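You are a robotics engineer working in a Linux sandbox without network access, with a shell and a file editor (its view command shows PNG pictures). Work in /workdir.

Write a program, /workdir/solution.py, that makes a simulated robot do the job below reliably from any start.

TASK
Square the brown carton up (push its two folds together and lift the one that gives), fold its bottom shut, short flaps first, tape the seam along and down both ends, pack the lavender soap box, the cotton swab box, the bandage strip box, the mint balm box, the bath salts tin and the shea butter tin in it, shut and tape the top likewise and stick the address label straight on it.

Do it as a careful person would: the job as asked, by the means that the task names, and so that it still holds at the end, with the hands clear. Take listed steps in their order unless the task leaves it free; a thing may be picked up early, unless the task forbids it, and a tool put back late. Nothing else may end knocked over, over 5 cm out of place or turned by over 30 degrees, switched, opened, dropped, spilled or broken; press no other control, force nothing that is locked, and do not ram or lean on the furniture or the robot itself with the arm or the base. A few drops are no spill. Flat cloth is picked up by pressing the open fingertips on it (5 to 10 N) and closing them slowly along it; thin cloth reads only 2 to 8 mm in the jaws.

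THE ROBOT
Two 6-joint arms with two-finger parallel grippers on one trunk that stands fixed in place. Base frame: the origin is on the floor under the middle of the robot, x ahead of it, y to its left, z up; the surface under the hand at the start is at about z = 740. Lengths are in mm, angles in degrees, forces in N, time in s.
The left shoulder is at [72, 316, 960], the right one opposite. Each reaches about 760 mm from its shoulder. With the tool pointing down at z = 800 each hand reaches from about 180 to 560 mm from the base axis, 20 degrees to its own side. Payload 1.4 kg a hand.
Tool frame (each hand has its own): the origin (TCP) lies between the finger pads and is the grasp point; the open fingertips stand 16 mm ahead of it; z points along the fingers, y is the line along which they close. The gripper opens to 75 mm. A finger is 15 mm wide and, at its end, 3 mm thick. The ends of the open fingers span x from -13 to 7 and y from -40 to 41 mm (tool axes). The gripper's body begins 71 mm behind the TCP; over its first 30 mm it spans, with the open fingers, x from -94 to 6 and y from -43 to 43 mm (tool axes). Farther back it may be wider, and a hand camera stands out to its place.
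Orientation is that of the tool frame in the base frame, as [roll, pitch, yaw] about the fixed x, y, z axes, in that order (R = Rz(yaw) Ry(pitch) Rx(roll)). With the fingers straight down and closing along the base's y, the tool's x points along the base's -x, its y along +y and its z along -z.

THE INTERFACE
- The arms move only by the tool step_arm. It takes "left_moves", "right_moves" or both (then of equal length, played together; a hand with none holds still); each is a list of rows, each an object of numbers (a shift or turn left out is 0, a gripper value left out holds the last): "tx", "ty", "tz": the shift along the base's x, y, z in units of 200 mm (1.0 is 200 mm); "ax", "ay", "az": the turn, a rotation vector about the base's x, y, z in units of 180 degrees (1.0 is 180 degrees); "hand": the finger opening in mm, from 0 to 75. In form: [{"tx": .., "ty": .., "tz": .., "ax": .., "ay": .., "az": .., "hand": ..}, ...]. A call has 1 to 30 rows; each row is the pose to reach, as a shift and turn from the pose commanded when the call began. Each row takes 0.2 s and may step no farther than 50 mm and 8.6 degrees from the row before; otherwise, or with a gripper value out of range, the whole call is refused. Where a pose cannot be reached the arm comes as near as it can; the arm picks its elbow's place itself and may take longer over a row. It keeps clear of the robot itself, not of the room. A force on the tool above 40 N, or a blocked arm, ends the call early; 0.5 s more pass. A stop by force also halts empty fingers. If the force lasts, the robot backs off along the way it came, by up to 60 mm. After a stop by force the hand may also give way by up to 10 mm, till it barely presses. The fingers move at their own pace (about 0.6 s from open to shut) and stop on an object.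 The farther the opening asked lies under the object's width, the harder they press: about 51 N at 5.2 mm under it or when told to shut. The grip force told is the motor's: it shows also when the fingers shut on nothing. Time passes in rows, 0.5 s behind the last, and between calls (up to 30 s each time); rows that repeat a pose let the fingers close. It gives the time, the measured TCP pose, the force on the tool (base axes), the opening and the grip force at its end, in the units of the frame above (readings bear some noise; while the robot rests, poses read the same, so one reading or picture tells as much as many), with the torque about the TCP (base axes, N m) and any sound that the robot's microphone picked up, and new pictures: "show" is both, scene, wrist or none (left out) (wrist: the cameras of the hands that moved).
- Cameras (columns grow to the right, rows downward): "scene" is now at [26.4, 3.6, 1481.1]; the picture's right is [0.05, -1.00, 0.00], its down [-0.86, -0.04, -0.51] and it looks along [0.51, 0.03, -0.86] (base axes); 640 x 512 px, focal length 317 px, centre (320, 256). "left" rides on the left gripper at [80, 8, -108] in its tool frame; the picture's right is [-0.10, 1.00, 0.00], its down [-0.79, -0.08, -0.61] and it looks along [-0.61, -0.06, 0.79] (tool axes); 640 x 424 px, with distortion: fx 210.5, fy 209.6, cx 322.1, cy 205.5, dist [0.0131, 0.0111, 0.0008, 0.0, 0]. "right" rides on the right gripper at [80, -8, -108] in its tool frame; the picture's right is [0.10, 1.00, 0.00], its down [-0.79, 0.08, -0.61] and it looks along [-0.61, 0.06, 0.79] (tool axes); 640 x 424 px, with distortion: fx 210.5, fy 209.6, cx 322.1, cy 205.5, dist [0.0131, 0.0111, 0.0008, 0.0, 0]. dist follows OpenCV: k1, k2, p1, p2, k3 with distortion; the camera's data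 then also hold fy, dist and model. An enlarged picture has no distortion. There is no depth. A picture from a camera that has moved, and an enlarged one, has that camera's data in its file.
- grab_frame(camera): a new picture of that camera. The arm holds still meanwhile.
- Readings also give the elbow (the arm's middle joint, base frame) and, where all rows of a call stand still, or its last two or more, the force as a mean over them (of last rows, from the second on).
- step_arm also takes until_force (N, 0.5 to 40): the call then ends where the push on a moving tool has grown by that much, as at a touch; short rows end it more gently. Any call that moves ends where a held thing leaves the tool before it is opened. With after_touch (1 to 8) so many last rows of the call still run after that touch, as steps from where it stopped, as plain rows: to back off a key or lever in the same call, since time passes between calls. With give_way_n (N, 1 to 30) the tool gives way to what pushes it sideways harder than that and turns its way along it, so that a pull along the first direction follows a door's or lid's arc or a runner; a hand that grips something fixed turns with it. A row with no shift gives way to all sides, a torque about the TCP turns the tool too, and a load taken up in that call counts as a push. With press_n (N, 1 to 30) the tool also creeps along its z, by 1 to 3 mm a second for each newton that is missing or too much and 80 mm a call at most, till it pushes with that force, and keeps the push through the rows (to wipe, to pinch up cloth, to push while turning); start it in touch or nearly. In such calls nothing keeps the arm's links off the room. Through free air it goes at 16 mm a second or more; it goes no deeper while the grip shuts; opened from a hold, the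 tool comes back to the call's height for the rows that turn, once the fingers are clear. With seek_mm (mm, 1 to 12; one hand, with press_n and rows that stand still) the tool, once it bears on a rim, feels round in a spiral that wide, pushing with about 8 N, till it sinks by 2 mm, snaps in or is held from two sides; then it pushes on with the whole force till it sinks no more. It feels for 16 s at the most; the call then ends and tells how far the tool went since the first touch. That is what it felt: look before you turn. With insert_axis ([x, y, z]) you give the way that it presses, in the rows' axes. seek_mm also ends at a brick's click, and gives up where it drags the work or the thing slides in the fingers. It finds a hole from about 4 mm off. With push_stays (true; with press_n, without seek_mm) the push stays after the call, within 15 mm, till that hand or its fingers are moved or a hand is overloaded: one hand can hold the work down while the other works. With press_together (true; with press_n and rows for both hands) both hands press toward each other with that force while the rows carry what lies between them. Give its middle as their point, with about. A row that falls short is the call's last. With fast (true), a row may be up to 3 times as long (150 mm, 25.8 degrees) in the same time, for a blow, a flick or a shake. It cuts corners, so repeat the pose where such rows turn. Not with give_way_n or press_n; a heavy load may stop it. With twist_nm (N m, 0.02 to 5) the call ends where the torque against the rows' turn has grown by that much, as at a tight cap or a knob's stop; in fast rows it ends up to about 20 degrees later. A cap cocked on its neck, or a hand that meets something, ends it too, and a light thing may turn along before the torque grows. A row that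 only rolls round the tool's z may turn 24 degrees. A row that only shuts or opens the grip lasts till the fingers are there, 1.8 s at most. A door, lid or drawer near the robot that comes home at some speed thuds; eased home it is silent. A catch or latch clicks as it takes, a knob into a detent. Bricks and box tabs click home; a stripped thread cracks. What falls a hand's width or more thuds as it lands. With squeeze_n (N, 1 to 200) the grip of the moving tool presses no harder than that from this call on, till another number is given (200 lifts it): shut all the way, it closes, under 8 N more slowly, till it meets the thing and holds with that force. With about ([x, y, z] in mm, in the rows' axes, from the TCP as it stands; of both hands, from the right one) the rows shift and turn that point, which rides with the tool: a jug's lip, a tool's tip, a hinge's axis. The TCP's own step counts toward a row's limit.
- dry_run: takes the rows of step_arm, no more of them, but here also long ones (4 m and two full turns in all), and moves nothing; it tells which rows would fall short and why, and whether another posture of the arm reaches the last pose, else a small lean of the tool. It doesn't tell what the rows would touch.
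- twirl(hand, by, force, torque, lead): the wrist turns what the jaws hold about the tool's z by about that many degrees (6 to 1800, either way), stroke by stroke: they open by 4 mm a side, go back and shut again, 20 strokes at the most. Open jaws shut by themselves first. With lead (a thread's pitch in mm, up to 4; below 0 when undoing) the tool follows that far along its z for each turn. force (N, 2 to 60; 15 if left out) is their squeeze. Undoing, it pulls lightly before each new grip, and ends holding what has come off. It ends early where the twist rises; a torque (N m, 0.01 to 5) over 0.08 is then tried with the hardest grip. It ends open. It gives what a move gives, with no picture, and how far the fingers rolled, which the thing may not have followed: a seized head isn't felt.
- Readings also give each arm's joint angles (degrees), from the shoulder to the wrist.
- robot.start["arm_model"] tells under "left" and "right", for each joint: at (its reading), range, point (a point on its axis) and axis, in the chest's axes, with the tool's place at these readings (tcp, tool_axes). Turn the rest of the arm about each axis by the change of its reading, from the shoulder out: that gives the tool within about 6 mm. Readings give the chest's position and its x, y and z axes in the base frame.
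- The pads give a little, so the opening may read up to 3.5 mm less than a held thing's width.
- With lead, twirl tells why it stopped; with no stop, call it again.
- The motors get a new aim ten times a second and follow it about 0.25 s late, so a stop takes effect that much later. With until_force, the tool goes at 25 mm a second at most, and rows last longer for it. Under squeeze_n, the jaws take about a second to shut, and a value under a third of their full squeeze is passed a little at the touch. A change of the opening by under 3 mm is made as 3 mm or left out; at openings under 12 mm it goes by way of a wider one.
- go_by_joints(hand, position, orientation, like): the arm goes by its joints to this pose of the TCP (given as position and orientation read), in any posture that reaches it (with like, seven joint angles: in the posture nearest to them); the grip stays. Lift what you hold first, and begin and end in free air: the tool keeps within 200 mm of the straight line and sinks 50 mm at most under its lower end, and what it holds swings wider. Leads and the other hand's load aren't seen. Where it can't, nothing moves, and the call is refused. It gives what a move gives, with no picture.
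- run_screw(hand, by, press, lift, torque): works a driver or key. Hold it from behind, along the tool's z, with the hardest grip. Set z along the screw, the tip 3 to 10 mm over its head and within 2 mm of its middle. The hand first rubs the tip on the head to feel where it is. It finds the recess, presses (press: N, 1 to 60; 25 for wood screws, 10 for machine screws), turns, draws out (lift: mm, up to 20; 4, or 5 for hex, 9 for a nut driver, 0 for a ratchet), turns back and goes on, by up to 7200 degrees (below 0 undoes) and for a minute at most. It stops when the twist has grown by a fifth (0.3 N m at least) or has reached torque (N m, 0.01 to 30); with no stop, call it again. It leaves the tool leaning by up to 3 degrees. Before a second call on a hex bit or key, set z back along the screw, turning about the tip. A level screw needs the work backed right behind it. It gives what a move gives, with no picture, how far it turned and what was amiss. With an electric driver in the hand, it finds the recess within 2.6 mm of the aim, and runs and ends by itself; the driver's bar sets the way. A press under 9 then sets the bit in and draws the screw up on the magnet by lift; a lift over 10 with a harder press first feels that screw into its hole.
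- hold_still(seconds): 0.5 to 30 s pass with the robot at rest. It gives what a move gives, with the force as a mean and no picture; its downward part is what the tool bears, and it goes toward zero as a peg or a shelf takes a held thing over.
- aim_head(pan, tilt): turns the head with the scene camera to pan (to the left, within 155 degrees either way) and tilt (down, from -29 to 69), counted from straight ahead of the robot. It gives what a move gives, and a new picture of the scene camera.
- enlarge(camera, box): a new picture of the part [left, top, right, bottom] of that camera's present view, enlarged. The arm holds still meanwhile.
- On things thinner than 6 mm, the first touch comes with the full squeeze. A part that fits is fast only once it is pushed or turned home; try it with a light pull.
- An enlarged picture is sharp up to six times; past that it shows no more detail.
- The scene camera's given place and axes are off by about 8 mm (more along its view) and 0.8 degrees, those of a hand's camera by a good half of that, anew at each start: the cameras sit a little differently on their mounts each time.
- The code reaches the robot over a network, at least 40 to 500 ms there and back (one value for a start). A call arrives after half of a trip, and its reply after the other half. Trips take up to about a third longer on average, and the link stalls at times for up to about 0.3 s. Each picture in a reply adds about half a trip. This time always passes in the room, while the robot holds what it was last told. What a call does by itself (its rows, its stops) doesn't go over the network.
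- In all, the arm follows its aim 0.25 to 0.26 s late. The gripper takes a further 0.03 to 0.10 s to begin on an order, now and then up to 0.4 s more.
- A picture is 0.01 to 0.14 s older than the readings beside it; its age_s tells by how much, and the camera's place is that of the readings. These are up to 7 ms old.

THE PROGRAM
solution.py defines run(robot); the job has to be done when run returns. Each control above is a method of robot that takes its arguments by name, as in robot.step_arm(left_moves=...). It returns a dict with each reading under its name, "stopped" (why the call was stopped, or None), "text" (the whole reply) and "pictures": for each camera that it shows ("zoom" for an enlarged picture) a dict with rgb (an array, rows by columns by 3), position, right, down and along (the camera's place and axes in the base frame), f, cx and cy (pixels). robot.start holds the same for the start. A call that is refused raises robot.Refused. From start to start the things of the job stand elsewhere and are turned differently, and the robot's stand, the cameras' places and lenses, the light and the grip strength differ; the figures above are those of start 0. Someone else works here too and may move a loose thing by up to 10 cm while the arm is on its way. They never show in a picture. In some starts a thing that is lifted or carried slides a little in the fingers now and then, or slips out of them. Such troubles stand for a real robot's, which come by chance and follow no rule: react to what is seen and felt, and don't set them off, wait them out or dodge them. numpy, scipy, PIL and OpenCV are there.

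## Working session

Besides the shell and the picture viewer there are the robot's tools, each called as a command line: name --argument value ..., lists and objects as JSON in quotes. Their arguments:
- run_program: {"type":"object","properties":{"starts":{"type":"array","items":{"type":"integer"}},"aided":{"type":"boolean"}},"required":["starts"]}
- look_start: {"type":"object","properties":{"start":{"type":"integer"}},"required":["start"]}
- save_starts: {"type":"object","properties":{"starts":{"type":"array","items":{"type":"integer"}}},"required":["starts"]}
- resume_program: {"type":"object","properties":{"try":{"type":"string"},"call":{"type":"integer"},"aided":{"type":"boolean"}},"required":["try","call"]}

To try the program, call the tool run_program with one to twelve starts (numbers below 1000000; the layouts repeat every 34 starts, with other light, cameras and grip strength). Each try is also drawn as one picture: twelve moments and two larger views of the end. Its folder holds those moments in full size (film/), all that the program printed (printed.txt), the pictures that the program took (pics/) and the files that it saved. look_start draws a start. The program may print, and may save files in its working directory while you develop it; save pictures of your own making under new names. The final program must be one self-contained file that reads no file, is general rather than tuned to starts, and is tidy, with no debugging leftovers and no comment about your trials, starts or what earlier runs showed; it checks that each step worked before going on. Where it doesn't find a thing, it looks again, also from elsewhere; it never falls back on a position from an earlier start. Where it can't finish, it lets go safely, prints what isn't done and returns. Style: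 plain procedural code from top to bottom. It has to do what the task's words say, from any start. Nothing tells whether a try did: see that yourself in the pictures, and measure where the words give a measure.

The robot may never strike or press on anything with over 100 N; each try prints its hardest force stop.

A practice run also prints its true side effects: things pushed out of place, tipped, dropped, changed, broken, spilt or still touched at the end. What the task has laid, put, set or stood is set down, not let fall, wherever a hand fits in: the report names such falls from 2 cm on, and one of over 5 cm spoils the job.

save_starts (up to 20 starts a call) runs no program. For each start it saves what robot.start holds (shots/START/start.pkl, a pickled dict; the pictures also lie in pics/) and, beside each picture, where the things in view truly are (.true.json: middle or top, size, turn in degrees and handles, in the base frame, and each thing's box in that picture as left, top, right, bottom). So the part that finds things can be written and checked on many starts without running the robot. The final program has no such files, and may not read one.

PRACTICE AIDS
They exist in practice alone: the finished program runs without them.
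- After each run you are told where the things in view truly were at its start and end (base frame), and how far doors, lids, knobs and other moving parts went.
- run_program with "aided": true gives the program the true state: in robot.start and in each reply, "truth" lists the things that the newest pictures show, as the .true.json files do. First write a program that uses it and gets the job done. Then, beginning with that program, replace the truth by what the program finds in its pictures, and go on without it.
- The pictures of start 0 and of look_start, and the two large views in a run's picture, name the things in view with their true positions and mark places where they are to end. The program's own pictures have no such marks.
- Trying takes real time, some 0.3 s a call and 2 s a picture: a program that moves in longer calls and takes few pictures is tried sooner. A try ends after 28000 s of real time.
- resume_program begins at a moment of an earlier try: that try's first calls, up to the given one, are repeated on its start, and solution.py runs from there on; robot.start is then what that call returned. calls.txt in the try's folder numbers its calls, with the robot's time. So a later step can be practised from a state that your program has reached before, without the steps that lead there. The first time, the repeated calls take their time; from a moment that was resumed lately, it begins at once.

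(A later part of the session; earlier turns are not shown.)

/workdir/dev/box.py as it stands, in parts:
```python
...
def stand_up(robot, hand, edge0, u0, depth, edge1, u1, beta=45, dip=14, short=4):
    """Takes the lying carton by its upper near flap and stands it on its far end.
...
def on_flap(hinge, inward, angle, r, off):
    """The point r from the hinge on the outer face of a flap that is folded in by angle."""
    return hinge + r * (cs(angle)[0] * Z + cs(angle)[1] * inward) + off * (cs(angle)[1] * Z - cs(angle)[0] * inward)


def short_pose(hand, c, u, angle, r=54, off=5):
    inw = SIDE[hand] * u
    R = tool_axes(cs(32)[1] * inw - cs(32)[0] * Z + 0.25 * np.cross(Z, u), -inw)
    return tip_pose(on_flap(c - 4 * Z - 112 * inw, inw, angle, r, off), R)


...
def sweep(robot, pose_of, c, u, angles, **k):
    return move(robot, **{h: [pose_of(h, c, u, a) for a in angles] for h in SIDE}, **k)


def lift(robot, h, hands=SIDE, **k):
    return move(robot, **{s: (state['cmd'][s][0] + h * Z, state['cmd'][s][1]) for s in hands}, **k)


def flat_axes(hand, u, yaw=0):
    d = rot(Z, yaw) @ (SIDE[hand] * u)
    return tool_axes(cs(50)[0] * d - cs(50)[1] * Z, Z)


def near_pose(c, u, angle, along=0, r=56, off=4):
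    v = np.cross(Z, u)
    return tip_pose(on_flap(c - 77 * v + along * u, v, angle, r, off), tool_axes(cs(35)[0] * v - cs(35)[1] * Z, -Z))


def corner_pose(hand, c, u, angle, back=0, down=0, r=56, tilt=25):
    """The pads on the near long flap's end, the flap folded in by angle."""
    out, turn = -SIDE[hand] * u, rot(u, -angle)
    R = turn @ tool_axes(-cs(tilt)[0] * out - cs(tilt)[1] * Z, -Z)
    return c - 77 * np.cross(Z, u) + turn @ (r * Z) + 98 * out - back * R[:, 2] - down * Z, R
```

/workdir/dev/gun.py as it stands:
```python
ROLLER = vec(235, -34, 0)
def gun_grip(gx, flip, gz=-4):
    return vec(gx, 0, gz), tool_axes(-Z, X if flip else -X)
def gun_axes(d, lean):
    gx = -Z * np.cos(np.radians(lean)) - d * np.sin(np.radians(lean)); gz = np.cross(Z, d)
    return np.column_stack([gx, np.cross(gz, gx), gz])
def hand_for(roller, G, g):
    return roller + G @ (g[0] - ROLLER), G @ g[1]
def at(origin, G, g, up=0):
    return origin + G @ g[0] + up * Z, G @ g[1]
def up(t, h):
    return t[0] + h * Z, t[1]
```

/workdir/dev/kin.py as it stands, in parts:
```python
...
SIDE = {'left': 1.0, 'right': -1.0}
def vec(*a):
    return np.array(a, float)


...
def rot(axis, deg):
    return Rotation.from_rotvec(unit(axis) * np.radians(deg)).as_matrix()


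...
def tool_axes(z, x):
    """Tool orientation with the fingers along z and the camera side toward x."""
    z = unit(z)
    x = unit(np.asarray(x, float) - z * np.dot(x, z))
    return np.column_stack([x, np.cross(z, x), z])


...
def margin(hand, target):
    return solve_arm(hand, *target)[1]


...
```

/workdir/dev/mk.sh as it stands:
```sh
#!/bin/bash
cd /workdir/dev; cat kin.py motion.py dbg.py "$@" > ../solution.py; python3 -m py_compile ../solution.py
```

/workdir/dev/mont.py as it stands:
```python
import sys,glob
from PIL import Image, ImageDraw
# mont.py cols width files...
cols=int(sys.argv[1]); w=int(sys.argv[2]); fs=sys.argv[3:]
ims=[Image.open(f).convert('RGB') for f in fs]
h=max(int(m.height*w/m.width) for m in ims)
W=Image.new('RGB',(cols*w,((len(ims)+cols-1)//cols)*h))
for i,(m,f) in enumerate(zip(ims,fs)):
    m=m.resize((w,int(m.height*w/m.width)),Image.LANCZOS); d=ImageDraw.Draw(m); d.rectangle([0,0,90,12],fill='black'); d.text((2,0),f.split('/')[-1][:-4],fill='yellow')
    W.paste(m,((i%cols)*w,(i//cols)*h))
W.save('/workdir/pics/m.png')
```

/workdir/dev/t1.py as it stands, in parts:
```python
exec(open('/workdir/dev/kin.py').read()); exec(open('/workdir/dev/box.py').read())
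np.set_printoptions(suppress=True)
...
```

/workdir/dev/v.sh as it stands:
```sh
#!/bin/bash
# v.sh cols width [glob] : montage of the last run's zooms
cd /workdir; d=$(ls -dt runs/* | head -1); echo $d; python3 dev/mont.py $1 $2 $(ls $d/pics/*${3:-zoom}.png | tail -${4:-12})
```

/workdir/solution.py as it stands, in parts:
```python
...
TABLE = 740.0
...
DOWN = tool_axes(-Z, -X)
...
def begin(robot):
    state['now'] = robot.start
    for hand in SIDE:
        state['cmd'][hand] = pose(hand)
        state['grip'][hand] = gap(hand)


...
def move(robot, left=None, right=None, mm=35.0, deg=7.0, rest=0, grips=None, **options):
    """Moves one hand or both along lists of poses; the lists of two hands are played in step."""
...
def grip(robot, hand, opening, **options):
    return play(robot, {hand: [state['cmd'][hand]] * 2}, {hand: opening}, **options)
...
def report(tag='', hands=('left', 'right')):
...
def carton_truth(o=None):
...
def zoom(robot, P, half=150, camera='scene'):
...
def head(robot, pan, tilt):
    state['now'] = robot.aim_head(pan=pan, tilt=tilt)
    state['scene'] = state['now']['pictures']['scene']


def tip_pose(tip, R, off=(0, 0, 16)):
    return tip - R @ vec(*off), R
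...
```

resume_program --try "029_start0" --call 130 --aided true

```text
start 0: the program ran to its end; ended at 258 s after 29 calls; force stops 0; side effects: care carton back bottom is still touched; care carton front bottom is still touched; picture: runs/034_start0/film.png
truly, at the start (base frame, mm): brown carton middle [428.0, 104.0, 742.0], turned -101.0 degrees; lavender soap box middle [505.0, 297.0, 763.0], turned 178.0 degrees; brown carton inside top [387.0, 111.0, 818.0], turned -101.0 degrees; cotton swab box middle [395.0, 300.0, 764.0], turned 178.0 degrees; bandage strip box middle [507.0, 382.0, 762.0], turned 178.0 degrees; mint balm box middle [397.0, 385.0, 766.0], turned 178.0 degrees; bath salts tin middle [510.0, 462.0, 773.0], turned 178.0 degrees; shea butter tin middle [400.0, 465.0, 766.0], turned 178.0 degrees; address label middle [480.0, -398.0, 824.0], turned -90.0 degrees; brown carton back bottom flap middle [316.0, -28.0, 751.0], turned to 0.0 degrees (shut 90.0, open 0.0); brown carton right bottom flap middle [313.0, -63.0, 744.0], turned to -0.0 degrees (shut 90.0, open 0.0); brown carton front bottom flap middle [343.0, 120.0, 742.0], turned to 0.0 degrees (shut 90.0, open 0.0); brown carton back wall middle [401.0, -44.0, 751.0], turned to 178.0 degrees (shut 90.0, open 0.0); brown carton left bottom flap middle [354.0, 153.0, 748.0], turned to 0.0 degrees (shut 90.0, open 0.0); brown carton left wall middle [435.0, 138.0, 748.0], turned to 2.0 degrees (shut 90.0, open 0.0); brown carton back top flap middle [485.0, -60.0, 751.0], turned to 0.0 degrees (shut 90.0, open 0.0)
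truly, at the end (base frame, mm): brown carton middle [338.0, 13.0, 864.0], turned -75.0 degrees; lavender soap box middle [505.0, 297.0, 763.0], turned 178.0 degrees; cotton swab box middle [395.0, 300.0, 764.0], turned 178.0 degrees; bandage strip box middle [507.0, 382.0, 762.0], turned 178.0 degrees; mint balm box middle [397.0, 385.0, 766.0], turned 178.0 degrees; bath salts tin middle [510.0, 462.0, 773.0], turned 178.0 degrees; shea butter tin middle [400.0, 465.0, 766.0], turned 178.0 degrees; address label middle [480.0, -398.0, 824.0], turned -90.0 degrees; brown carton back bottom flap middle [473.0, 48.0, 948.0], turned to 21.7 degrees (shut 90.0, open 0.0); brown carton right bottom flap middle [432.0, -39.0, 912.0], turned to 85.0 degrees (shut 90.0, open 0.0); brown carton back wall middle [487.0, 51.0, 864.0], turned to 91.1 degrees (shut 90.0, open 0.0); brown carton front bottom flap middle [362.0, 20.0, 941.0], turned to 41.1 degrees (shut 90.0, open 0.0); brown carton right wall middle [442.0, -75.0, 864.0], turned to 88.9 degrees (shut 90.0, open 0.0); brown carton left bottom flap middle [392.0, 103.0, 910.0], turned to 87.2 degrees (shut 90.0, open 0.0); brown carton left wall middle [383.0, 140.0, 864.0], turned to 88.9 degrees (shut 90.0, open 0.0); brown carton back top flap middle [487.0, 51.0, 778.0], turned to -0.5 degrees (shut 90.0, open 0.0)
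truly, parts that move: brown carton back bottom flap turns from 90 (shut) to 0 (open) degrees: 0 at the start, -2.2 to 37.9 on the way, 21.7 at the end; brown carton right bottom flap turns from 90 (shut) to 0 (open) degrees: -0 at the start, -0 to 109.9 on the way, 85 at the end; brown carton front bottom flap turns from 90 (shut) to 0 (open) degrees: 0 at the start, -2 to 52.3 on the way, 41.1 at the end; brown carton back wall turns from 90 (shut) to 0 (open) degrees: 178 at the start, 90.9 to 178 on the way, 91.1 at the end; brown carton left bottom flap turns from 90 (shut) to 0 (open) degrees: 0 at the start, 0 to 110.5 on the way, 87.2 at the end; brown carton left wall turns from 90 (shut) to 0 (open) degrees: 2 at the start, 2 to 89.1 on the way, 88.9 at the end; brown carton back top flap turns from 90 (shut) to 0 (open) degrees: 0 at the start, -0.5 to 0 on the way, -0.5 at the end; brown carton right wall turns from 90 (shut) to 0 (open) degrees: 88.8 at the start, 86.9 to 89.1 on the way, 88.9 at the end
[222.8] gripped | l p[461. -24. 957.] e[-0.  3.  2.] a[ 0. -0. -1.] F[-3.  1.  2.] g0 | r p[369. -70. 966.] e[ 0.  2. -2.] a[-0.  0. -0.] F[ 1. -1.  0.] g3
   T: c[370.0, 32.0, 864.0] y-92.0 t90 sz[220.0, 96.0, 4.0] rbf=67 bbf=-1 fbf=-2 rw=87 bw=93 lbf=65 rtf=-0 
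[225.4] pressed | l p[461. -27. 925.] e[-0.  0.  7.] a[-1. -0. -1.] F[-1.  1.  5.] g0 | r p[369. -70. 966.] e[ 0.  2. -2.] a[-0.  0. -0.] F[ 1. -1. -0.] g3
   T: c[370.0, 32.0, 864.0] y-92.0 t90 sz[220.0, 96.0, 4.0] rbf=96 rw=87 bbf=-1 bw=93 fbf=-2 lbf=97 rtf=-0 
[228.1] near 25 | l p[462. -26. 925.] e[0. 0. 7.] a[-1. -0. -1.] F[0. 2. 5.] g0 | r p[392. -69. 964.] e[-0.  3.  5.] a[ 1.  0. -0.] F[-5. -3.  4.] g3
   T: c[371.0, 33.0, 864.0] y-92.0 t90 sz[220.0, 96.0, 4.0] rbf=96 rw=87 bbf=-1 bw=93 fbf=22 lbf=97 rtf=-0 
[230.6] near 50 | l p[461. -26. 924.] e[-1.  0.  7.] a[-1. -0. -1.] F[-0.  1.  6.] g0 | r p[411. -69. 954.] e[0. 4. 9.] a[ 1.  1. -1.] F[-2. -1.  6.] g3
   T: c[369.0, 33.0, 864.0] y-92.0 t90 sz[220.0, 96.0, 4.0] rbf=96 rw=87 bbf=-1 fbf=46 bw=93 lbf=97 rtf=-0 
[233.9] left up | l p[ 471.  -26. 1043.] e[-1.  0.  3.] a[-0.  0. -0.] F[-8.  3. -3.] g0 | r p[411. -69. 954.] e[-0.  4.  9.] a[ 1.  1. -1.] F[-3. -0.  6.] g3
   T: c[369.0, 33.0, 864.0] y-92.0 t90 sz[220.0, 96.0, 4.0] rbf=84 rw=87 fbf=46 bbf=-1 bw=93 rtf=-0 lbf=89 
[241.3] near 80 | l p[ 548.   38. 1030.] e[0. 0. 0.] a[0. 0. 0.] F[-1. -0. -1.] g0 | r p[411. -67. 951.] e[0. 0. 0.] a[0. 0. 0.] F[ 0. -2.  7.] g3 STOP right hand out of reach, approached as far as the arm can: row 30 (row 30: joint 4 at its end (1 is at the shoulder); short by 3.0 mm and 3.0 degrees)
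   T: c[363.0, 33.0, 864.0] y-90.0 t90 sz[220.0, 96.0, 4.0] rbf=85 bbf=-1 rw=87 fbf=50 bw=93 rtf=-0 lbf=89 
[252.5] far 100 | l p[494.  61. 943.] e[23. -7. 25.] a[-4. -8. -0.] F[ 0.  4. 19.] g0 | r p[409. -67. 950.] e[-2. -0. -1.] a[-1.  1.  0.] F[-2. -1.  6.] g3
   T: c[358.0, 32.0, 864.0] y-89.0 t90 sz[220.0, 96.0, 4.0] bbf=38 rbf=87 lbf=88 bw=91 rw=89 fbf=51 lw=89 
[257.8] free | l p[477.  67. 955.] e[0. 0. 0.] a[0. 0. 0.] F[-2.  1. -1.] g0 | r p[407. -65. 961.] e[0. 0. 0.] a[0. 0. 0.] F[ 4. -2. -0.] g16 STOP right hand out of reach, approached as far as the arm can: row 1 (row 1: joint 4 at its end (1 is at the shoulder); short by 24.0 mm and 1.0 degrees)
   T: c[338.0, 13.0, 864.0] y-75.0 t90 sz[220.0, 96.0, 4.0] bbf=22 rbf=85 bw=91 fbf=41 rw=89 lbf=87 lw=89 btf=-0
```

```bash
cd /workdir; dev/v.sh 4 400 zoom 8
```

```text
runs/034_start0
```

View /workdir/pics/m.png

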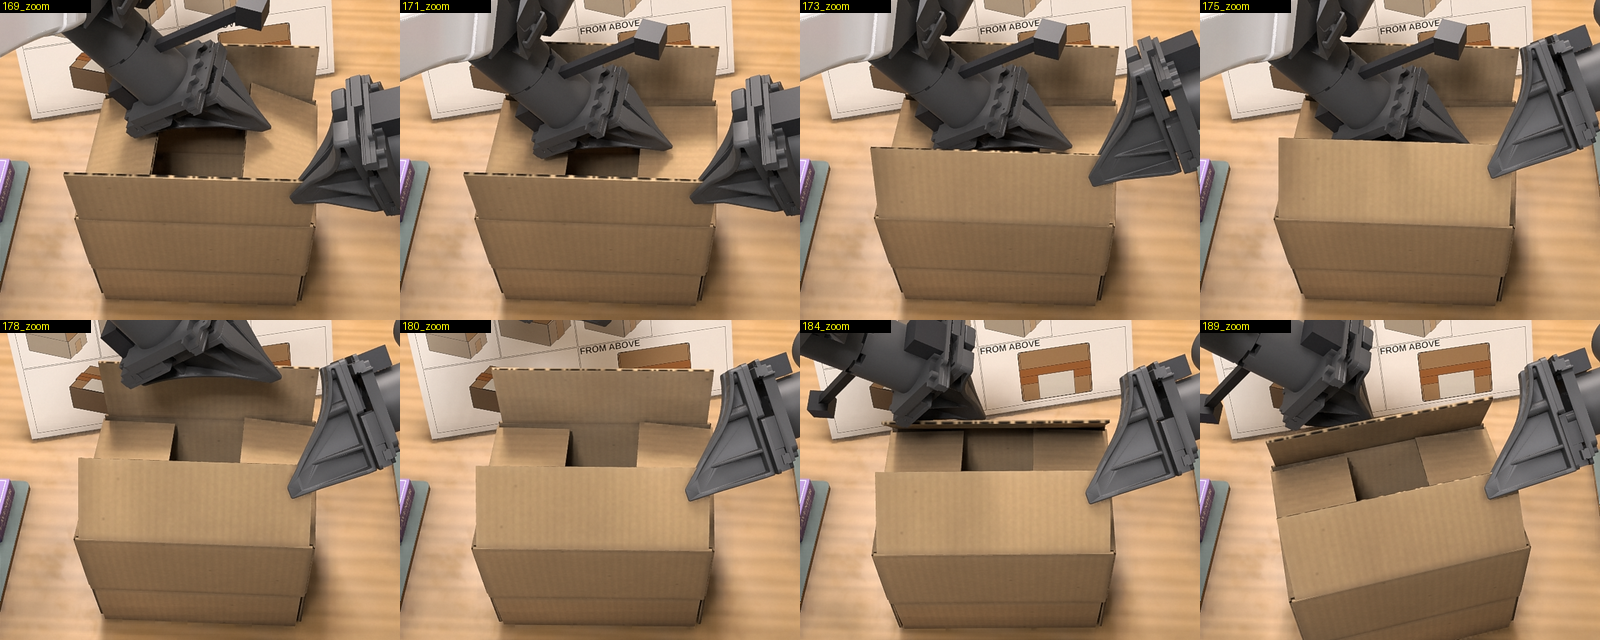

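```bash
cd /workdir
cat > dev/t3.py <<'E'
exec(open('/workdir/dev/kin.py').read())
def cs(deg):
    return np.cos(np.radians(deg)), np.sin(np.radians(deg))
def corner(hand,c,u,side,angle,tilt,flip=1,back=0):
    out, turn = -SIDE[hand] * u, rot(u, side*angle)
    R = turn @ tool_axes(-cs(tilt)[0] * out - cs(tilt)[1] * Z, flip*(out-Z))
    return c +side* 77 * np.cross(Z, u) + turn @ (56 * Z) + 98 * out - back * R[:, 2] , R
for cx,cy in ((400,0),(450,0),(400,-50)):
  for yw in (-110,-90,-70,-55,-40):
    u=rot(Z,yw)@X
    s=f'{cx} {cy} {yw}: '
    for hand in SIDE:
        for side in (-1,1):
            s+=f' {hand[0]}{"near" if side<0 else "far"}'+str([int(min(margin(hand,corner(hand,vec(cx,cy,z),u,side,a,t,back=b)) for z in (912,836) for a,b in ((0,50),(0,0),(30,0),(55,0),(80,0),(50,50)))) for t in (10,25,45,65,90)])
    print(s)
E
python3 dev/t3.py; cat dev/gs.py | head -50
```

```text
400 0 -110:  lnear[-71, -69, -68, -76, -81] lfar[-58, -34, -31, -34, -42] rnear[-11, 4, -20, -46, -65] rfar[-37, -36, -23, -2, -22]
400 0 -90:  lnear[-17, -41, -65, -66, -67] lfar[-12, -17, -20, -12, -27] rnear[-17, -41, -65, -66, -67] rfar[-12, -17, -20, -12, -27]
400 0 -70:  lnear[-11, 4, -20, -46, -65] lfar[-37, -36, -23, -2, -22] rnear[-71, -69, -68, -76, -81] rfar[-58, -34, -31, -34, -42]
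400 0 -55:  lnear[-29, -6, 5, -16, -52] lfar[-47, -36, -12, 18, -12] rnear[-72, -76, -91, -98, -92] rfar[-89, -81, -69, -60, -52]
400 0 -40:  lnear[-44, -26, 5, 7, -25] lfar[-42, -23, 11, 7, -30] rnear[-98, -109, -116, -114, -99] rfar[-128, -119, -102, -82, -59]
450 0 -110:  lnear[-71, -73, -94, -106, -109] lfar[-75, -65, -61, -62, -67] rnear[0, 3, -37, -61, -65] rfar[-23, -22, -14, 2, -34]
450 0 -90:  lnear[-35, -63, -65, -71, -88] lfar[-1, -5, -8, -24, -52] rnear[-35, -63, -65, -71, -88] rfar[-1, -5, -8, -24, -52]
450 0 -70:  lnear[0, 3, -37, -61, -65] lfar[-23, -22, -14, 2, -34] rnear[-71, -73, -94, -106, -109] rfar[-75, -65, -61, -62, -67]
450 0 -55:  lnear[-16, 4, 5, -32, -62] lfar[-32, -25, -7, 18, -21] rnear[-92, -108, -122, -127, -120] rfar[-121, -112, -99, -88, -76]
450 0 -40:  lnear[-29, -13, 17, 7, -47] lfar[-32, -17, 8, 9, -31] rnear[-131, -141, -146, -142, -125] rfar[-160, -150, -131, -110, -82]
400 -50 -110:  lnear[-69, -68, -74, -90, -99] lfar[-59, -32, -35, -44, -59] rnear[-4, 3, -28, -45, -66] rfar[-40, -43, -35, -14, -13]
400 -50 -90:  lnear[2, -35, -62, -65, -74] lfar[-12, -14, -13, -11, -42] rnear[-35, -44, -66, -67, -67] rfar[-40, -17, -25, -21, -22]
400 -50 -70:  lnear[-10, 10, -1, -55, -64] lfar[-30, -26, -12, 8, -24] rnear[-72, -70, -69, -68, -68] rfar[-64, -43, -29, -27, -28]
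400 -50 -55:  lnear[-25, -7, 11, 0, -59] lfar[-35, -23, 0, 15, -22] rnear[-73, -71, -80, -83, -74] rfar[-85, -78, -64, -51, -37]
400 -50 -40:  lnear[-34, -21, 3, 11, -23] lfar[-28, -11, 14, 7, -56] rnear[-93, -102, -105, -97, -79] rfar[-121, -112, -93, -71, -42]
import sys; sys.path.insert(0,'/workdir/dev')
from kin import *
ROLLER=vec(235,-34,0)
def grip_frame(alpha, gx, flip=False):
    a=np.radians(alpha)
    R=tool_axes(vec(np.sin(a),0,-np.cos(a)), vec(-np.cos(a),0,-np.sin(a))*(-1 if flip else 1))
    return vec(gx,0,0),R
def gun_axes(d,lean):
    # lean: 0 gun vertical, positive: handle leans toward the travel direction d (phi=-lean on top)
    gx=-Z*np.cos(np.radians(lean))-d*np.sin(np.radians(lean)); gz=np.cross(Z,d)
    return np.column_stack([gx,np.cross(gz,gx),gz])
def hand_for(roller,G,grip):
    return roller+G@(grip[0]-ROLLER),G@grip[1]
if __name__=='__main__':
  for hand in ('right','left'):
   for flip in (False,True):
    for alpha in (0,20,40,60):
      g=grip_frame(alpha,30 if alpha<30 else 45,flip)
      for top in (911,840):
        best=[]
        for az in range(-180,180,10):
          d=rot(Z,az)@X
          for cx in (370,420,470,520):
            for cy in (-50,0,50,100,150):
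              c=vec(cx,cy,top)
              path=[(c-122*d-45*Z,0),(c-118*d+8*Z,5),(c+12*Z,30),(c+118*d+8*Z,60),(c+122*d-50*Z,65)]
              m=[margin(hand,hand_for(p,gun_axes(d,l),g)) for p,l in path]
              best.append((round(min(m)),az,cx,cy,[round(x) for x in m]))
        best.sort(reverse=True); print(hand,flip,alpha,top,best[0])
```

```bash
cd /workdir; cat > dev/t3.py <<'E'
exec(open('/workdir/dev/kin.py').read())
def cs(deg):
    return np.cos(np.radians(deg)), np.sin(np.radians(deg))
def corner(hand,c,u,side,angle,tilt,flip=1,back=0):
    out, turn = -SIDE[hand] * u, rot(u, side*angle)
    R = turn @ tool_axes(-cs(tilt)[0] * out - cs(tilt)[1] * Z, flip*(out-Z))
    return c +side* 77 * np.cross(Z, u) + turn @ (56 * Z) + 98 * out - back * R[:, 2] , R
for cx,cy in ((400,0),(450,0),(450,60)):
  for yw in (-75,-65,-55,-45):
    u=rot(Z,yw)@X
    s=f'{cx} {cy} {yw}: '
    for hand in ['left']:
        for side in (-1,1):
            s+=f' {hand[0]}{"near" if side<0 else "far"}'+str([int(min(margin(hand,corner(hand,vec(cx,cy,z),u,side,a,t,back=b)) for z in (912,836) for a,b in ((0,50),(0,0),(30,0),(50,0),(35,50)))) for t in (15,25,35,45,55)])
    print(s)
exec(open('/workdir/dev/gun.py').read())
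g=gun_grip(52,True)
for cx,cy in ((400,0),(450,0),(450,60),(500,50),(500,0)):
  for az in (90,105,115,125,135,150):
    d=rot(Z,az)@X
    s=f'{cx} {cy} az{az} '
    for top in (914,840):
        c=vec(cx,cy,top)
        path=[(c-126*d-45*Z,0),(c-118*d+8*Z,5),(c+12*Z,30),(c+118*d+8*Z,55),(c+126*d-50*Z,60)]
        s+=str([int(margin('right',hand_for(p,gun_axes(d,l),g))) for p,l in path])
    print(s)
E
python3 dev/t3.py; grep -n "stand_up" -B6 -A3 runs/029_start0/*.py 2>/dev/null | tail -20; ls runs/029_start0 runs/012_start0; cat dev/e4.py
```

```text
400 0 -75:  lnear[10, 14, 19, 14, 0] lfar[7, 17, 18, 21, 24]
400 0 -65:  lnear[0, 11, 22, 25, 19] lfar[-2, 10, 14, 20, 27]
400 0 -55:  lnear[-2, 9, 20, 29, 30] lfar[-9, 5, 13, 21, 30]
400 0 -45:  lnear[-5, 6, 18, 31, 35] lfar[-9, 4, 14, 26, 37]
450 0 -75:  lnear[12, 14, 19, 3, -13] lfar[16, 26, 28, 29, 17]
450 0 -65:  lnear[10, 19, 21, 25, 11] lfar[6, 19, 24, 29, 28]
450 0 -55:  lnear[5, 15, 27, 28, 30] lfar[0, 14, 21, 29, 36]
450 0 -45:  lnear[4, 16, 28, 35, 33] lfar[-1, 11, 21, 32, 42]
450 60 -75:  lnear[7, 12, 2, -9, -19] lfar[13, 24, 25, 21, 13]
450 60 -65:  lnear[10, 15, 19, 14, 0] lfar[7, 17, 19, 22, 24]
450 60 -55:  lnear[1, 12, 22, 25, 19] lfar[-2, 11, 15, 21, 28]
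450 60 -45:  lnear[-1, 9, 21, 29, 30] lfar[-7, 6, 14, 22, 32]
400 0 az90 [24, 37, 22, -13, -19][13, 24, 22, -5, -18]
400 0 az105 [27, 38, 38, 24, 23][18, 26, 38, 24, 23]
400 0 az115 [33, 42, 50, 31, 30][21, 30, 36, 31, 30]
400 0 az125 [40, 46, 48, 38, 35][23, 35, 35, 33, 23]
400 0 az135 [44, 53, 44, 42, 28][25, 39, 33, 26, 14]
400 0 az150 [39, 42, 40, 36, 19][31, 41, 28, 18, 0]
450 0 az90 [31, 43, 28, -24, -29][21, 32, 28, -16, -28]
450 0 az105 [36, 46, 44, 21, 18][22, 35, 40, 29, 19]
450 0 az115 [43, 50, 55, 37, 35][24, 38, 38, 37, 35]
450 0 az125 [44, 56, 54, 45, 36][26, 39, 36, 34, 24]
450 0 az135 [46, 56, 50, 43, 28][30, 41, 35, 27, 14]
450 0 az150 [38, 40, 47, 37, 19][37, 40, 35, 18, 0]
450 60 az90 [38, 42, 25, -60, -67][22, 38, 25, -53, -66]
450 60 az105 [42, 52, 40, -15, -19][23, 38, 40, -7, -19]
450 60 az115 [44, 56, 52, 17, 15][25, 39, 42, 26, 16]
450 60 az125 [45, 57, 56, 43, 42][28, 40, 39, 43, 36]
450 60 az135 [47, 59, 55, 48, 36][32, 42, 38, 34, 24]
450 60 az150 [45, 47, 54, 41, 25][39, 47, 37, 24, 9]
500 50 az90 [43, 49, 30, -66, -72][25, 39, 30, -59, -72]
500 50 az105 [44, 57, 46, -18, -22][26, 40, 46, -11, -22]
500 50 az115 [46, 58, 58, 15, 13][29, 41, 44, 23, 14]
500 50 az125 [48, 59, 57, 49, 46][33, 43, 41, 43, 36]
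500 50 az135 [51, 61, 56, 48, 36][37, 46, 40, 34, 24]
500 50 az150 [42, 44, 55, 41, 25][42, 44, 38, 24, 9]
500 0 az90 [40, 52, 33, -36, -42][23, 38, 33, -29, -41]
500 0 az105 [44, 56, 50, 11, 8][25, 39, 43, 19, 9]
500 0 az115 [45, 57, 56, 42, 40][28, 40, 40, 42, 38]
500 0 az125 [47, 58, 55, 49, 38][31, 42, 38, 36, 26]
500 0 az135 [50, 55, 54, 44, 29][36, 45, 37, 28, 16]
500 0 az150 [37, 39, 54, 39, 20][37, 39, 36, 19, 1]
278-    go([both(c1, u1, 90, 25)], mm=8)
279-    move(robot, **{h: (p + 90 * Z - SIDE[h] * 50 * u1, R) for h, (p, R) in state['cmd'].items()})
280-    zoom(robot, c1, 260); carton_truth()
281-
282-
283:def stand_up(robot, hand, edge0, u0, depth, edge1, u1, beta=45, dip=14, short=4):
284-    """Takes the lying carton by its upper near flap and stands it on its far end.
285-    edge0, edge1: the middle of its far lower edge before and after; depth: from there to the flap's free edge."""
286-    s = SIDE[hand]
--
313-    head(robot, 0, 58)
314-    move(robot, left=(vec(300, 380, 1000), DOWN), right=(vec(340, -250, 1000), DOWN))
315-    zoom(robot, vec(450, 30, 850), 250)
316-    T = carton_truth()
317-    c = vec(*T['brown carton']['centre']); c[2] = TABLE
318-    u = rot(Z, T['brown carton']['yaw']) @ X
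319:    stand_up(robot, 'right', c + 123 * np.cross(Z, u), u, 246, vec(440 - 77, 20, TABLE), rot(Z, -90) @ X)
320-    move(robot, right=(vec(300, -300, 1020), DOWN))
321-    zoom(robot, vec(450, 30, 880), 250)
322-    for k, v in truth().items():
runs/012_start0:
calls.txt
film
film.png
pics
printed.txt
solution.py

runs/029_start0:
calls.txt
film
film.png
pics
printed.txt
solution.py
def run(robot):
    begin(robot)
    head(robot, 0, 58)
    T = carton_truth()
    c = vec(*T['brown carton']['centre']); c[2] = TABLE
    u = rot(Z, T['brown carton']['yaw']) @ X; v = np.cross(Z, u)
    RL = rot(v, -25) @ tool_axes(-Z, -v)
    move(robot, left=[tip_pose(c - 100 * u + 200 * Z, RL), tip_pose(c - 100 * u + 150 * Z, RL)], mm=15)
    report('hold', ['left'])
    H = c - 48 * v + 152 * Z + 40 * u
    def arc(a, r=55):
        t = np.radians(np.interp(a, [0, 90, 135], [50, 20, 10]))
        R = tool_axes(unit(v - 0.5 * u) * np.cos(t) - Z * np.sin(t), u)
        return tip_pose(H + r * (-np.cos(np.radians(a)) * v - np.sin(np.radians(a)) * Z), R)
    def see(tag):
        report(tag, ['right']); zoom(robot, c + 0 * u + 40 * Z, 260); carton_truth()
    print([margin('right', arc(a)).round() for a in (-30, 0, 45, 90, 135)])
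    move(robot, right=[tip_pose(c + 180 * u + 230 * Z, pose('right')[1]), arc(-60), arc(-20)], mm=25)
    for top, wait in ((45, 0), (90, 0), (90, 10), (135, 0), (135, 10)):
        move(robot, right=[arc(b) for b in range(-10, top + 1, 5)], mm=10)
        if wait: state['now'] = robot.hold_still(seconds=wait)
        see(f'{top} {wait}')
        move(robot, right=[arc(b) for b in range(top, -20, -5)], mm=15)
        see('released')
    state['now'] = robot.hold_still(seconds=20); see('later')
```

```bash
cd /workdir; sed -n '/^def run/,$p' runs/012_start0/solution.py; cat runs/012_start0/printed.txt | cut -c1-200 | head -20; python3 - <<'E'
s=open('dev/box.py').read()
i=s.index('def corner_pose')
s=s[:i]+'''def corner_pose(hand, c, u, side, angle, back=0, down=0, r=56, tilt=27):
    """The pads on a long flap's end (side 1: the far flap), the flap folded in by angle."""
    out, turn = -SIDE[hand] * u, rot(u, side * angle)
    R = turn @ tool_axes(-cs(tilt)[0] * out - cs(tilt)[1] * Z, -Z)
    return c + side * 77 * np.cross(Z, u) + turn @ (r * Z) + 98 * out - back * R[:, 2] - down * Z, R


def close_flaps(robot, c, u, see):
    v = np.cross(Z, u)
    def sp(h, c, u, a):
        return short_pose(h, c, u, a, r=50)
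    move(robot, **{h: [up(sp(h, c, u, -25), 50), sp(h, c, u, -20)] for h in SIDE}, grips={'left': 0, 'right': 0})
    sweep(robot, sp, c, u, np.linspace(-20, 90, 12), mm=8)
    sweep(robot, sp, c, u, np.linspace(90, 128, 5), mm=6, rest=25)
    sweep(robot, sp, c, u, np.linspace(128, 30, 5), mm=20)
    lift(robot, 90)
    RA = flat_axes('right', u, 0)
    def A(h):
        return tip_pose(c - 22 * v + h * Z, RA, (-51, 0, -20))
    def B(a, **k):
        return corner_pose('left', c, u, 1, a, **k)
    move(robot, right=A(110), left=[B(0, back=90, down=-40), B(0, back=50)], grips={'left': 40})
    move(robot, right=A(25), left=B(0), mm=12, rest=1)
    grip(robot, 'left', 0, squeeze_n=35)
    move(robot, right=A(-12), mm=6, rest=1); see('pressed')
    move(robot, left=[B(a, down=3) for a in np.linspace(0, 48, 7)], mm=6, deg=4, rest=1); see('far 48')
    move(robot, right=A(115), mm=12)
    move(robot, right=[near_pose(c - 60 * v + 70 * Z, u, -15), near_pose(c, u, -15)]); see('at near')
    move(robot, right=[near_pose(c + k * 10 * v, u, a) for a, k in zip(np.linspace(-15, 100, 12), (0, 1, 1, 1, 1, 1, 1, 1, .7, .3, 0, 0))], mm=8, rest=1); see('near 100')
    move(robot, left=B(40), mm=10)
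    grip(robot, 'left', 18)
    move(robot, left=B(36, back=50), mm=12); see('left off')
    RB = tool_axes(cs(20)[1] * u - cs(20)[0] * Z, -u)
    def F(a, lead=0):
        return tip_pose(on_flap(c + 77 * v - 45 * u, -v, a, 54, 5) - lead * v, RB)
    move(robot, left=[up(F(0), 60), F(5)], grips={'left': 0})
    move(robot, left=[F(a, k) for a, k in zip(np.linspace(5, 102, 8), (0, 5, 10, 10, 10, 8, 4, 0))], mm=8, rest=25); see('far 100')
    move(robot, left=[F(a) for a in np.linspace(100, 40, 5)], right=[near_pose(c, u, a) for a in np.linspace(100, 40, 5)], mm=10)
    lift(robot, 70); see('free')
'''
open('dev/box.py','w').write(s)
E
cat > dev/e9.py <<'E'
def run(robot):
    begin(robot)
    head(robot, 0, 58)
    move(robot, left=(vec(300, 330, 1000), DOWN), right=(vec(300, -300, 1000), DOWN))
    zoom(robot, vec(450, 30, 850), 250)
    T = carton_truth()
    c = vec(*T['brown carton']['centre']); c[2] = TABLE
    u = rot(Z, T['brown carton']['yaw']) @ X
    u1 = rot(Z, -65) @ X
    stand_up(robot, 'left', c + 123 * np.cross(Z, u), u, 246, vec(440, 0, TABLE) - 77 * np.cross(Z, u1), u1)
    move(robot, left=(vec(300, 330, 1050), DOWN))
    zoom(robot, vec(450, 30, 880), 250)
    T = carton_truth()
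    u = rot(Z, T['brown carton']['yaw']) @ X
    c = vec(*T['brown carton']['centre']) + 77 * np.cross(Z, u) + 48 * Z
    def see(tag):
        report(tag); zoom(robot, c, 200); carton_truth()
    close_flaps(robot, c, u, see)
    move(robot, left=(vec(300, 330, 1050), DOWN), right=(vec(300, -300, 1050), DOWN)); see('end')
E
dev/mk.sh box.py gun.py e9.py
```

```text
def run(robot):
    begin(robot)
    move(robot, left=(vec(150, 560, 1000), DOWN))
    head(robot, -20, 55)
    O, G = vec(360, -289, 778), np.eye(3)
    g = gun_grip(25, False)
    def see(tag, P):
        report(tag, ['right']); zoom(robot, P, 200); print(truth().get('red tape gun'))
    move(robot, right=[at(O, G, g, 150), at(O, G, g, 50)], grips={'right': 50})
    move(robot, right=at(O, G, g), mm=12)
    grip(robot, 'right', 0); see('gripped', O + 100 * X); print(state['now']['right_gripper_force'])
    move(robot, right=at(O, G, g, 110), mm=15, rest=2); see('lifted', O + 100 * X + 100 * Z); print(state['now']['right_ft_torque'])
    O2, G2 = vec(362, -230, 778), rot(Z, -90)
    move(robot, right=at(O2, G2, g, 110), mm=15, deg=5, rest=2); see('turned', O2 - 100 * Y + 100 * Z)
    move(robot, right=at(O2, G2, g, 0), mm=10, rest=2); see('down', O2 - 100 * Y)
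    grip(robot, 'right', 50)
    g2 = gun_grip(52, True)
    move(robot, right=[at(O2, G2, g, 70), (O2 + 80 * Z, DOWN), at(O2, G2, g2, 70)]); see('above', O2 - 100 * Y)
    move(robot, right=at(O2, G2, g2), mm=12)
    grip(robot, 'right', 0); see('gripped', O2 - 100 * Y)
    move(robot, right=at(O2, G2, g2, 150), mm=15, rest=2); see('lifted', O2 - 100 * Y + 150 * Z); print(state['now']['right_ft_torque'])
    d = rot(Z, 110) @ X
    for lean in (60, 0):
        P = hand_for(vec(420, -80, 820), gun_axes(d, lean), g2); print(solve_arm('right', *P))
        move(robot, right=P, mm=20, deg=5, rest=2); see(f'lean {lean}', vec(420, -60, 900))
[9.1] gripped | r p[ 384. -289.  774.] e[-1.  0.  0.] a[-0.  0. -0.] F[-1. -1. -0.] g22
{'name': 'red tape gun', 'centre': [453.0, -272.0, 778.0], 'size': [307.0, 125.0, 58.0], 'yaw': 0.0, 'tilt': 0, 'foot_top_z': [749.0, 807.0], 'handles': [[360.0, -289.0, 778.0]]}
51.0
[12.2] lifted | r p[ 378. -289.  880.] e[-7.  0. -4.] a[-0.  1.  0.] F[ 1.  0. -6.] g22
{'name': 'red tape gun', 'centre': [447.0, -272.0, 881.0], 'size': [307.0, 125.0, 58.0], 'yaw': 0.0, 'tilt': 2, 'foot_top_z': [847.0, 915.0], 'handles': [[353.0, -289.0, 884.0]]}
[-0.07, 0.39, 0.0]
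[17.3] turned | r p[ 358. -253.  883.] e[-4.  2. -1.] a[1. 1. 0.] F[-2.  0. -4.] g22
{'name': 'red tape gun', 'centre': [376.0, -322.0, 884.0], 'size': [307.0, 125.0, 58.0], 'yaw': -90.0, 'tilt': 4, 'foot_top_z': [844.0, 925.0], 'handles': [[358.0, -229.0, 890.0]]}
[20.6] down | r p[ 358. -255.  828.] e[0. 0. 0.] a[0. 0. 0.] F[-2.  2.  8.] g22 STOP stopped in row 9 (right hand): the force on the tool passed its limit at 48 N (the readings are from after the stop
{'name': 'red tape gun', 'centre': [376.0, -322.0, 841.0], 'size': [307.0, 125.0, 58.0], 'yaw': -90.0, 'tilt': 7, 'foot_top_z': [793.0, 889.0], 'handles': [[359.0, -229.0, 830.0]]}
[28.5] above | r p[ 358. -281.  843.] e[-4.  1. -1.] a[-1. -0. -0.] F[-0.  0.  0.] g50
{'name': 'red tape gun', 'centre': [369.0, -316.0, 796.0], 'size': [307.0, 125.0, 58.0], 'yaw': -89.0, 'tilt': 47, 'foot_top_z': [716.0, 876.0], 'handles': [[356.0, -224.0, 774.0]]}
[32.1] gripped | r p[ 361. -282.  775.] e[-1.  0.  1.] a[-0. -1. -0.] F[3. 1. 5.] g22
{'name': 'red tape gun', 'centre': [379.0, -317.0, 781.0], 'size': [307.0, 125.0, 58.0], 'yaw': -90.0, 'tilt': 4, 'foot_top_z': [743.0, 819.0], 'handles': [[362.0, -223.0, 777.0]]}
[35.6] lifted | r p[ 356. -278.  922.] e[-6.  4. -2.] a[ 1.  0. -0.] F[-1. -0. -6.] g22
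{'name': 'red tape gun', 'centre': [372.0, -313.0, 925.0], 'size': [307.0, 125.0, 58.0], 'yaw': -90.0, 'tilt': 2, 'foot_top_z': [893.0, 958.0], 'handles': [[356.0, -219.0, 924.0]]}
[0.22, 0.07, 0.06]
(array([ 66.30741134,  33.03185025, 130.8144465 , -73.84629675,
       136.30741134, -60.        ]), np.float64(14.153703246365623))
[40.8] lean 60 | r p[371.  55. 931.] e[ -4.   1. -10.] a[ 0.  2. -0.] F[-1. -2. -1.] g22
```

resume_program --try "026_start0" --call 113 --aided true

```text
start 0: the program ran to its end; ended at 261 s after 47 calls; force stops 4, the hardest at 45 N; side effects: care carton back bottom is still touched; care carton back top is still touched; picture: runs/035_start0/film.png
truly, at the start (base frame, mm): brown carton middle [428.0, 104.0, 742.0], turned -101.0 degrees; lavender soap box middle [505.0, 297.0, 763.0], turned 178.0 degrees; brown carton inside top [387.0, 111.0, 818.0], turned -101.0 degrees; cotton swab box middle [395.0, 300.0, 764.0], turned 178.0 degrees; bandage strip box middle [507.0, 382.0, 762.0], turned 178.0 degrees; mint balm box middle [397.0, 385.0, 766.0], turned 178.0 degrees; bath salts tin middle [510.0, 462.0, 773.0], turned 178.0 degrees; shea butter tin middle [400.0, 465.0, 766.0], turned 178.0 degrees; address label middle [480.0, -398.0, 824.0], turned -90.0 degrees; brown carton back bottom flap middle [316.0, -28.0, 751.0], turned to 0.0 degrees (shut 90.0, open 0.0); brown carton right bottom flap middle [313.0, -63.0, 744.0], turned to -0.0 degrees (shut 90.0, open 0.0); brown carton front bottom flap middle [343.0, 120.0, 742.0], turned to 0.0 degrees (shut 90.0, open 0.0); brown carton back wall middle [401.0, -44.0, 751.0], turned to 178.0 degrees (shut 90.0, open 0.0); brown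 carton left bottom flap middle [354.0, 153.0, 748.0], turned to 0.0 degrees (shut 90.0, open 0.0); brown carton left wall middle [435.0, 138.0, 748.0], turned to 2.0 degrees (shut 90.0, open 0.0); brown carton back top flap middle [485.0, -60.0, 751.0], turned to 0.0 degrees (shut 90.0, open 0.0)
truly, at the end (base frame, mm): brown carton middle [307.0, 183.0, 927.0], turned 0.0 degrees; lavender soap box middle [505.0, 297.0, 763.0], turned 178.0 degrees; brown carton inside top [321.0, 269.0, 935.0], turned 0.0 degrees; cotton swab box middle [395.0, 300.0, 764.0], turned 178.0 degrees; bandage strip box middle [507.0, 382.0, 762.0], turned 178.0 degrees; bath salts tin middle [510.0, 462.0, 773.0], turned 178.0 degrees; shea butter tin middle [400.0, 465.0, 766.0], turned 178.0 degrees; address label middle [480.0, -398.0, 824.0], turned -90.0 degrees; brown carton left bottom flap middle [293.0, 272.0, 1003.0], turned to 76.1 degrees (shut 90.0, open 0.0); brown carton back bottom flap middle [341.0, 343.0, 941.0], turned to 18.5 degrees (shut 90.0, open 0.0); brown carton left wall middle [230.0, 256.0, 1008.0], turned to 88.2 degrees (shut 90.0, open 0.0); brown carton back wall middle [269.0, 329.0, 898.0], turned to 91.8 degrees (shut 90.0, open 0.0); brown carton front bottom flap middle [377.0, 210.0, 969.0], turned to 1.4 degrees (shut 90.0, open 0.0); brown carton right bottom flap middle [365.0, 271.0, 872.0], turned to 86.0 degrees (shut 90.0, open 0.0); brown carton left top flap middle [164.0, 231.0, 965.0], turned to 2.6 degrees (shut 90.0, open 0.0); brown carton back top flap middle [200.0, 300.0, 855.0], turned to 2.6 degrees (shut 90.0, open 0.0)
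truly, parts that move: brown carton back bottom flap turns from 90 (shut) to 0 (open) degrees: 0 at the start, -8.9 to 48 on the way, 18.5 at the end; brown carton right bottom flap turns from 90 (shut) to 0 (open) degrees: -0 at the start, -0 to 114.6 on the way, 86 at the end; brown carton front bottom flap turns from 90 (shut) to 0 (open) degrees: 0 at the start, -2.1 to 1.4 on the way, 1.4 at the end; brown carton back wall turns from 90 (shut) to 0 (open) degrees: 178 at the start, 45 to 178 on the way, 91.8 at the end; brown carton left bottom flap turns from 90 (shut) to 0 (open) degrees: 0 at the start, 0 to 110.5 on the way, 76.1 at the end; brown carton left wall turns from 90 (shut) to 0 (open) degrees: 2 at the start, 2 to 135 on the way, 88.2 at the end; brown carton back top flap turns from 90 (shut) to 0 (open) degrees: 0 at the start, -0.7 to 2.6 on the way, 2.6 at the end; brown carton left top flap turns from 90 (shut) to 0 (open) degrees: 0 at the start, 0 to 4.3 on the way, 2.6 at the end
-1. 12.] a[-0. -1.  0.] F[-3.  3. 10.] g3
   T: c[373.0, -26.0, 864.0] y-65.0 t90 sz[220.0, 96.0, 4.0] bbf=6 bw=95 lbf=-0 rbf=-0 fbf=1 lw=85 rw=85 
   T: c[371.0, -27.0, 864.0] y-65.0 t90 sz[220.0, 96.0, 4.0] lbf=-0 rbf=-0 fbf=1 rw=85 
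[224.7] pressed | l p[468. 128. 970.] e[-1.  1.  2.] a[1. 0. 0.] F[-1.  1.  0.] g3 | r p[398.  44. 922.] e[-1.  1.  5.] a[ 1. -0.  0.] F[-2. -2.  4.] g0
   T: c[371.0, -25.0, 864.0] y-65.0 t90 sz[220.0, 96.0, 4.0] lbf=97 fbf=-1 lw=88 bbf=1 bw=92 rbf=99 ltf=1 
[228.6] far 48 | l p[430. 109. 950.] e[-2. -0.  3.] a[-1.  1.  1.] F[0. 2. 5.] g3 | r p[397.  44. 923.] e[-2.  1.  5.] a[1. 1. 0.] F[-1. -2.  3.] g0
   T: c[370.0, -26.0, 864.0] y-64.0 t89 sz[220.0, 96.0, 4.0] lbf=97 lw=87 fbf=-1 bbf=47 bw=93 rbf=99 ltf=1 
[236.9] at near | l p[430. 109. 950.] e[-2. -1.  3.] a[-0.  1.  1.] F[-1.  0.  2.] g3 | r p[342. -41. 974.] e[-1. -1.  0.] a[-0.  0. -0.] F[-1.  0.  2.] g0
   T: c[370.0, -26.0, 864.0] y-65.0 t89 sz[220.0, 96.0, 4.0] fbf=-1 lbf=84 lw=87 bbf=47 bw=93 rbf=89 ltf=1 
[241.4] near 100 | l p[443. 130. 955.] e[12. 21.  9.] a[ 2. -2.  8.] F[6. 5. 0.] g3 | r p[403. -20. 909.] e[ -7. -11.  -6.] a[-3.  2. -1.] F[-8. -5.  8.] g0
   T: c[417.0, -7.0, 864.0] y-53.0 t85 sz[220.0, 96.0, 4.0] fbf=1 lbf=85 lw=88 bbf=48 rbf=89 ftf=-5 bw=92 
[246.6] left off | l p[407. 150. 978.] e[-2.  2.  3.] a[ 0. -0.  1.] F[ 3. -1. -0.] g18 | r p[408. -12. 914.] e[-1. -3. -1.] a[-1.  1. -0.] F[-2. -1.  1.] g0
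   T: c[431.0, 0.0, 864.0] y-28.0 t85 sz[220.0, 96.0, 4.0] fbf=1 lbf=79 bbf=26 lw=88 rbf=88 bw=92 ftf=-1 
[252.6] far 100 | l p[ 537.   79. 1042.] e[0. 0. 0.] a[0. 0. 0.] F[-4.  2.  8.] g3 | r p[408. -14. 913.] e[-2. -5. -2.] a[-1.  1. -1.] F[-0.  2.  0.] g0 STOP stopped in row 9 (left hand): the force on the tool passed its limit at 45 N (the readings are from after the stop); the commanded pose is now the measured one
   T: c[441.0, -17.0, 901.0] y-55.0 t89 sz[220.0, 96.0, 4.0] lbf=75 fbf=1 ftf=2 bbf=17 lw=88 bw=92 ltf=1 
[256.9] free | l p[ 529.   72. 1095.] e[-13.   5. -15.] a[ 2.  4. -1.] F[-4.  1. -5.] g3 | r p[407. -17. 982.] e[-1. -3. -1.] a[ 0. -0.  0.] F[-0. -0. -1.] g0
   T: c[451.0, -19.0, 940.0] y-49.0 t82 sz[220.0, 96.0, 4.0] lbf=76 fbf=1 bbf=18 lw=88 ftf=0 bw=92 ltf=1 
[260.4] end | l p[ 310.  341. 1036.] e[ 10.  11. -14.] a[-2. -2. -0.] F[ 8.  1. 10.] g3 | r p[ 300. -297. 1050.] e[-0.  3. -0.] a[-0. -0. -0.] F[-3. -0. -2.] g0
   T: c[307.0, 183.0, 927.0] y0.0 t99 sz[220.0, 96.0, 4.0] lbf=76 bbf=18 lw=88 bw=92 fbf=1 rbf=86 ltf=3
```

```bash
cd /workdir; dev/v.sh 4 400 zoom 12
```

```text
runs/035_start0
```

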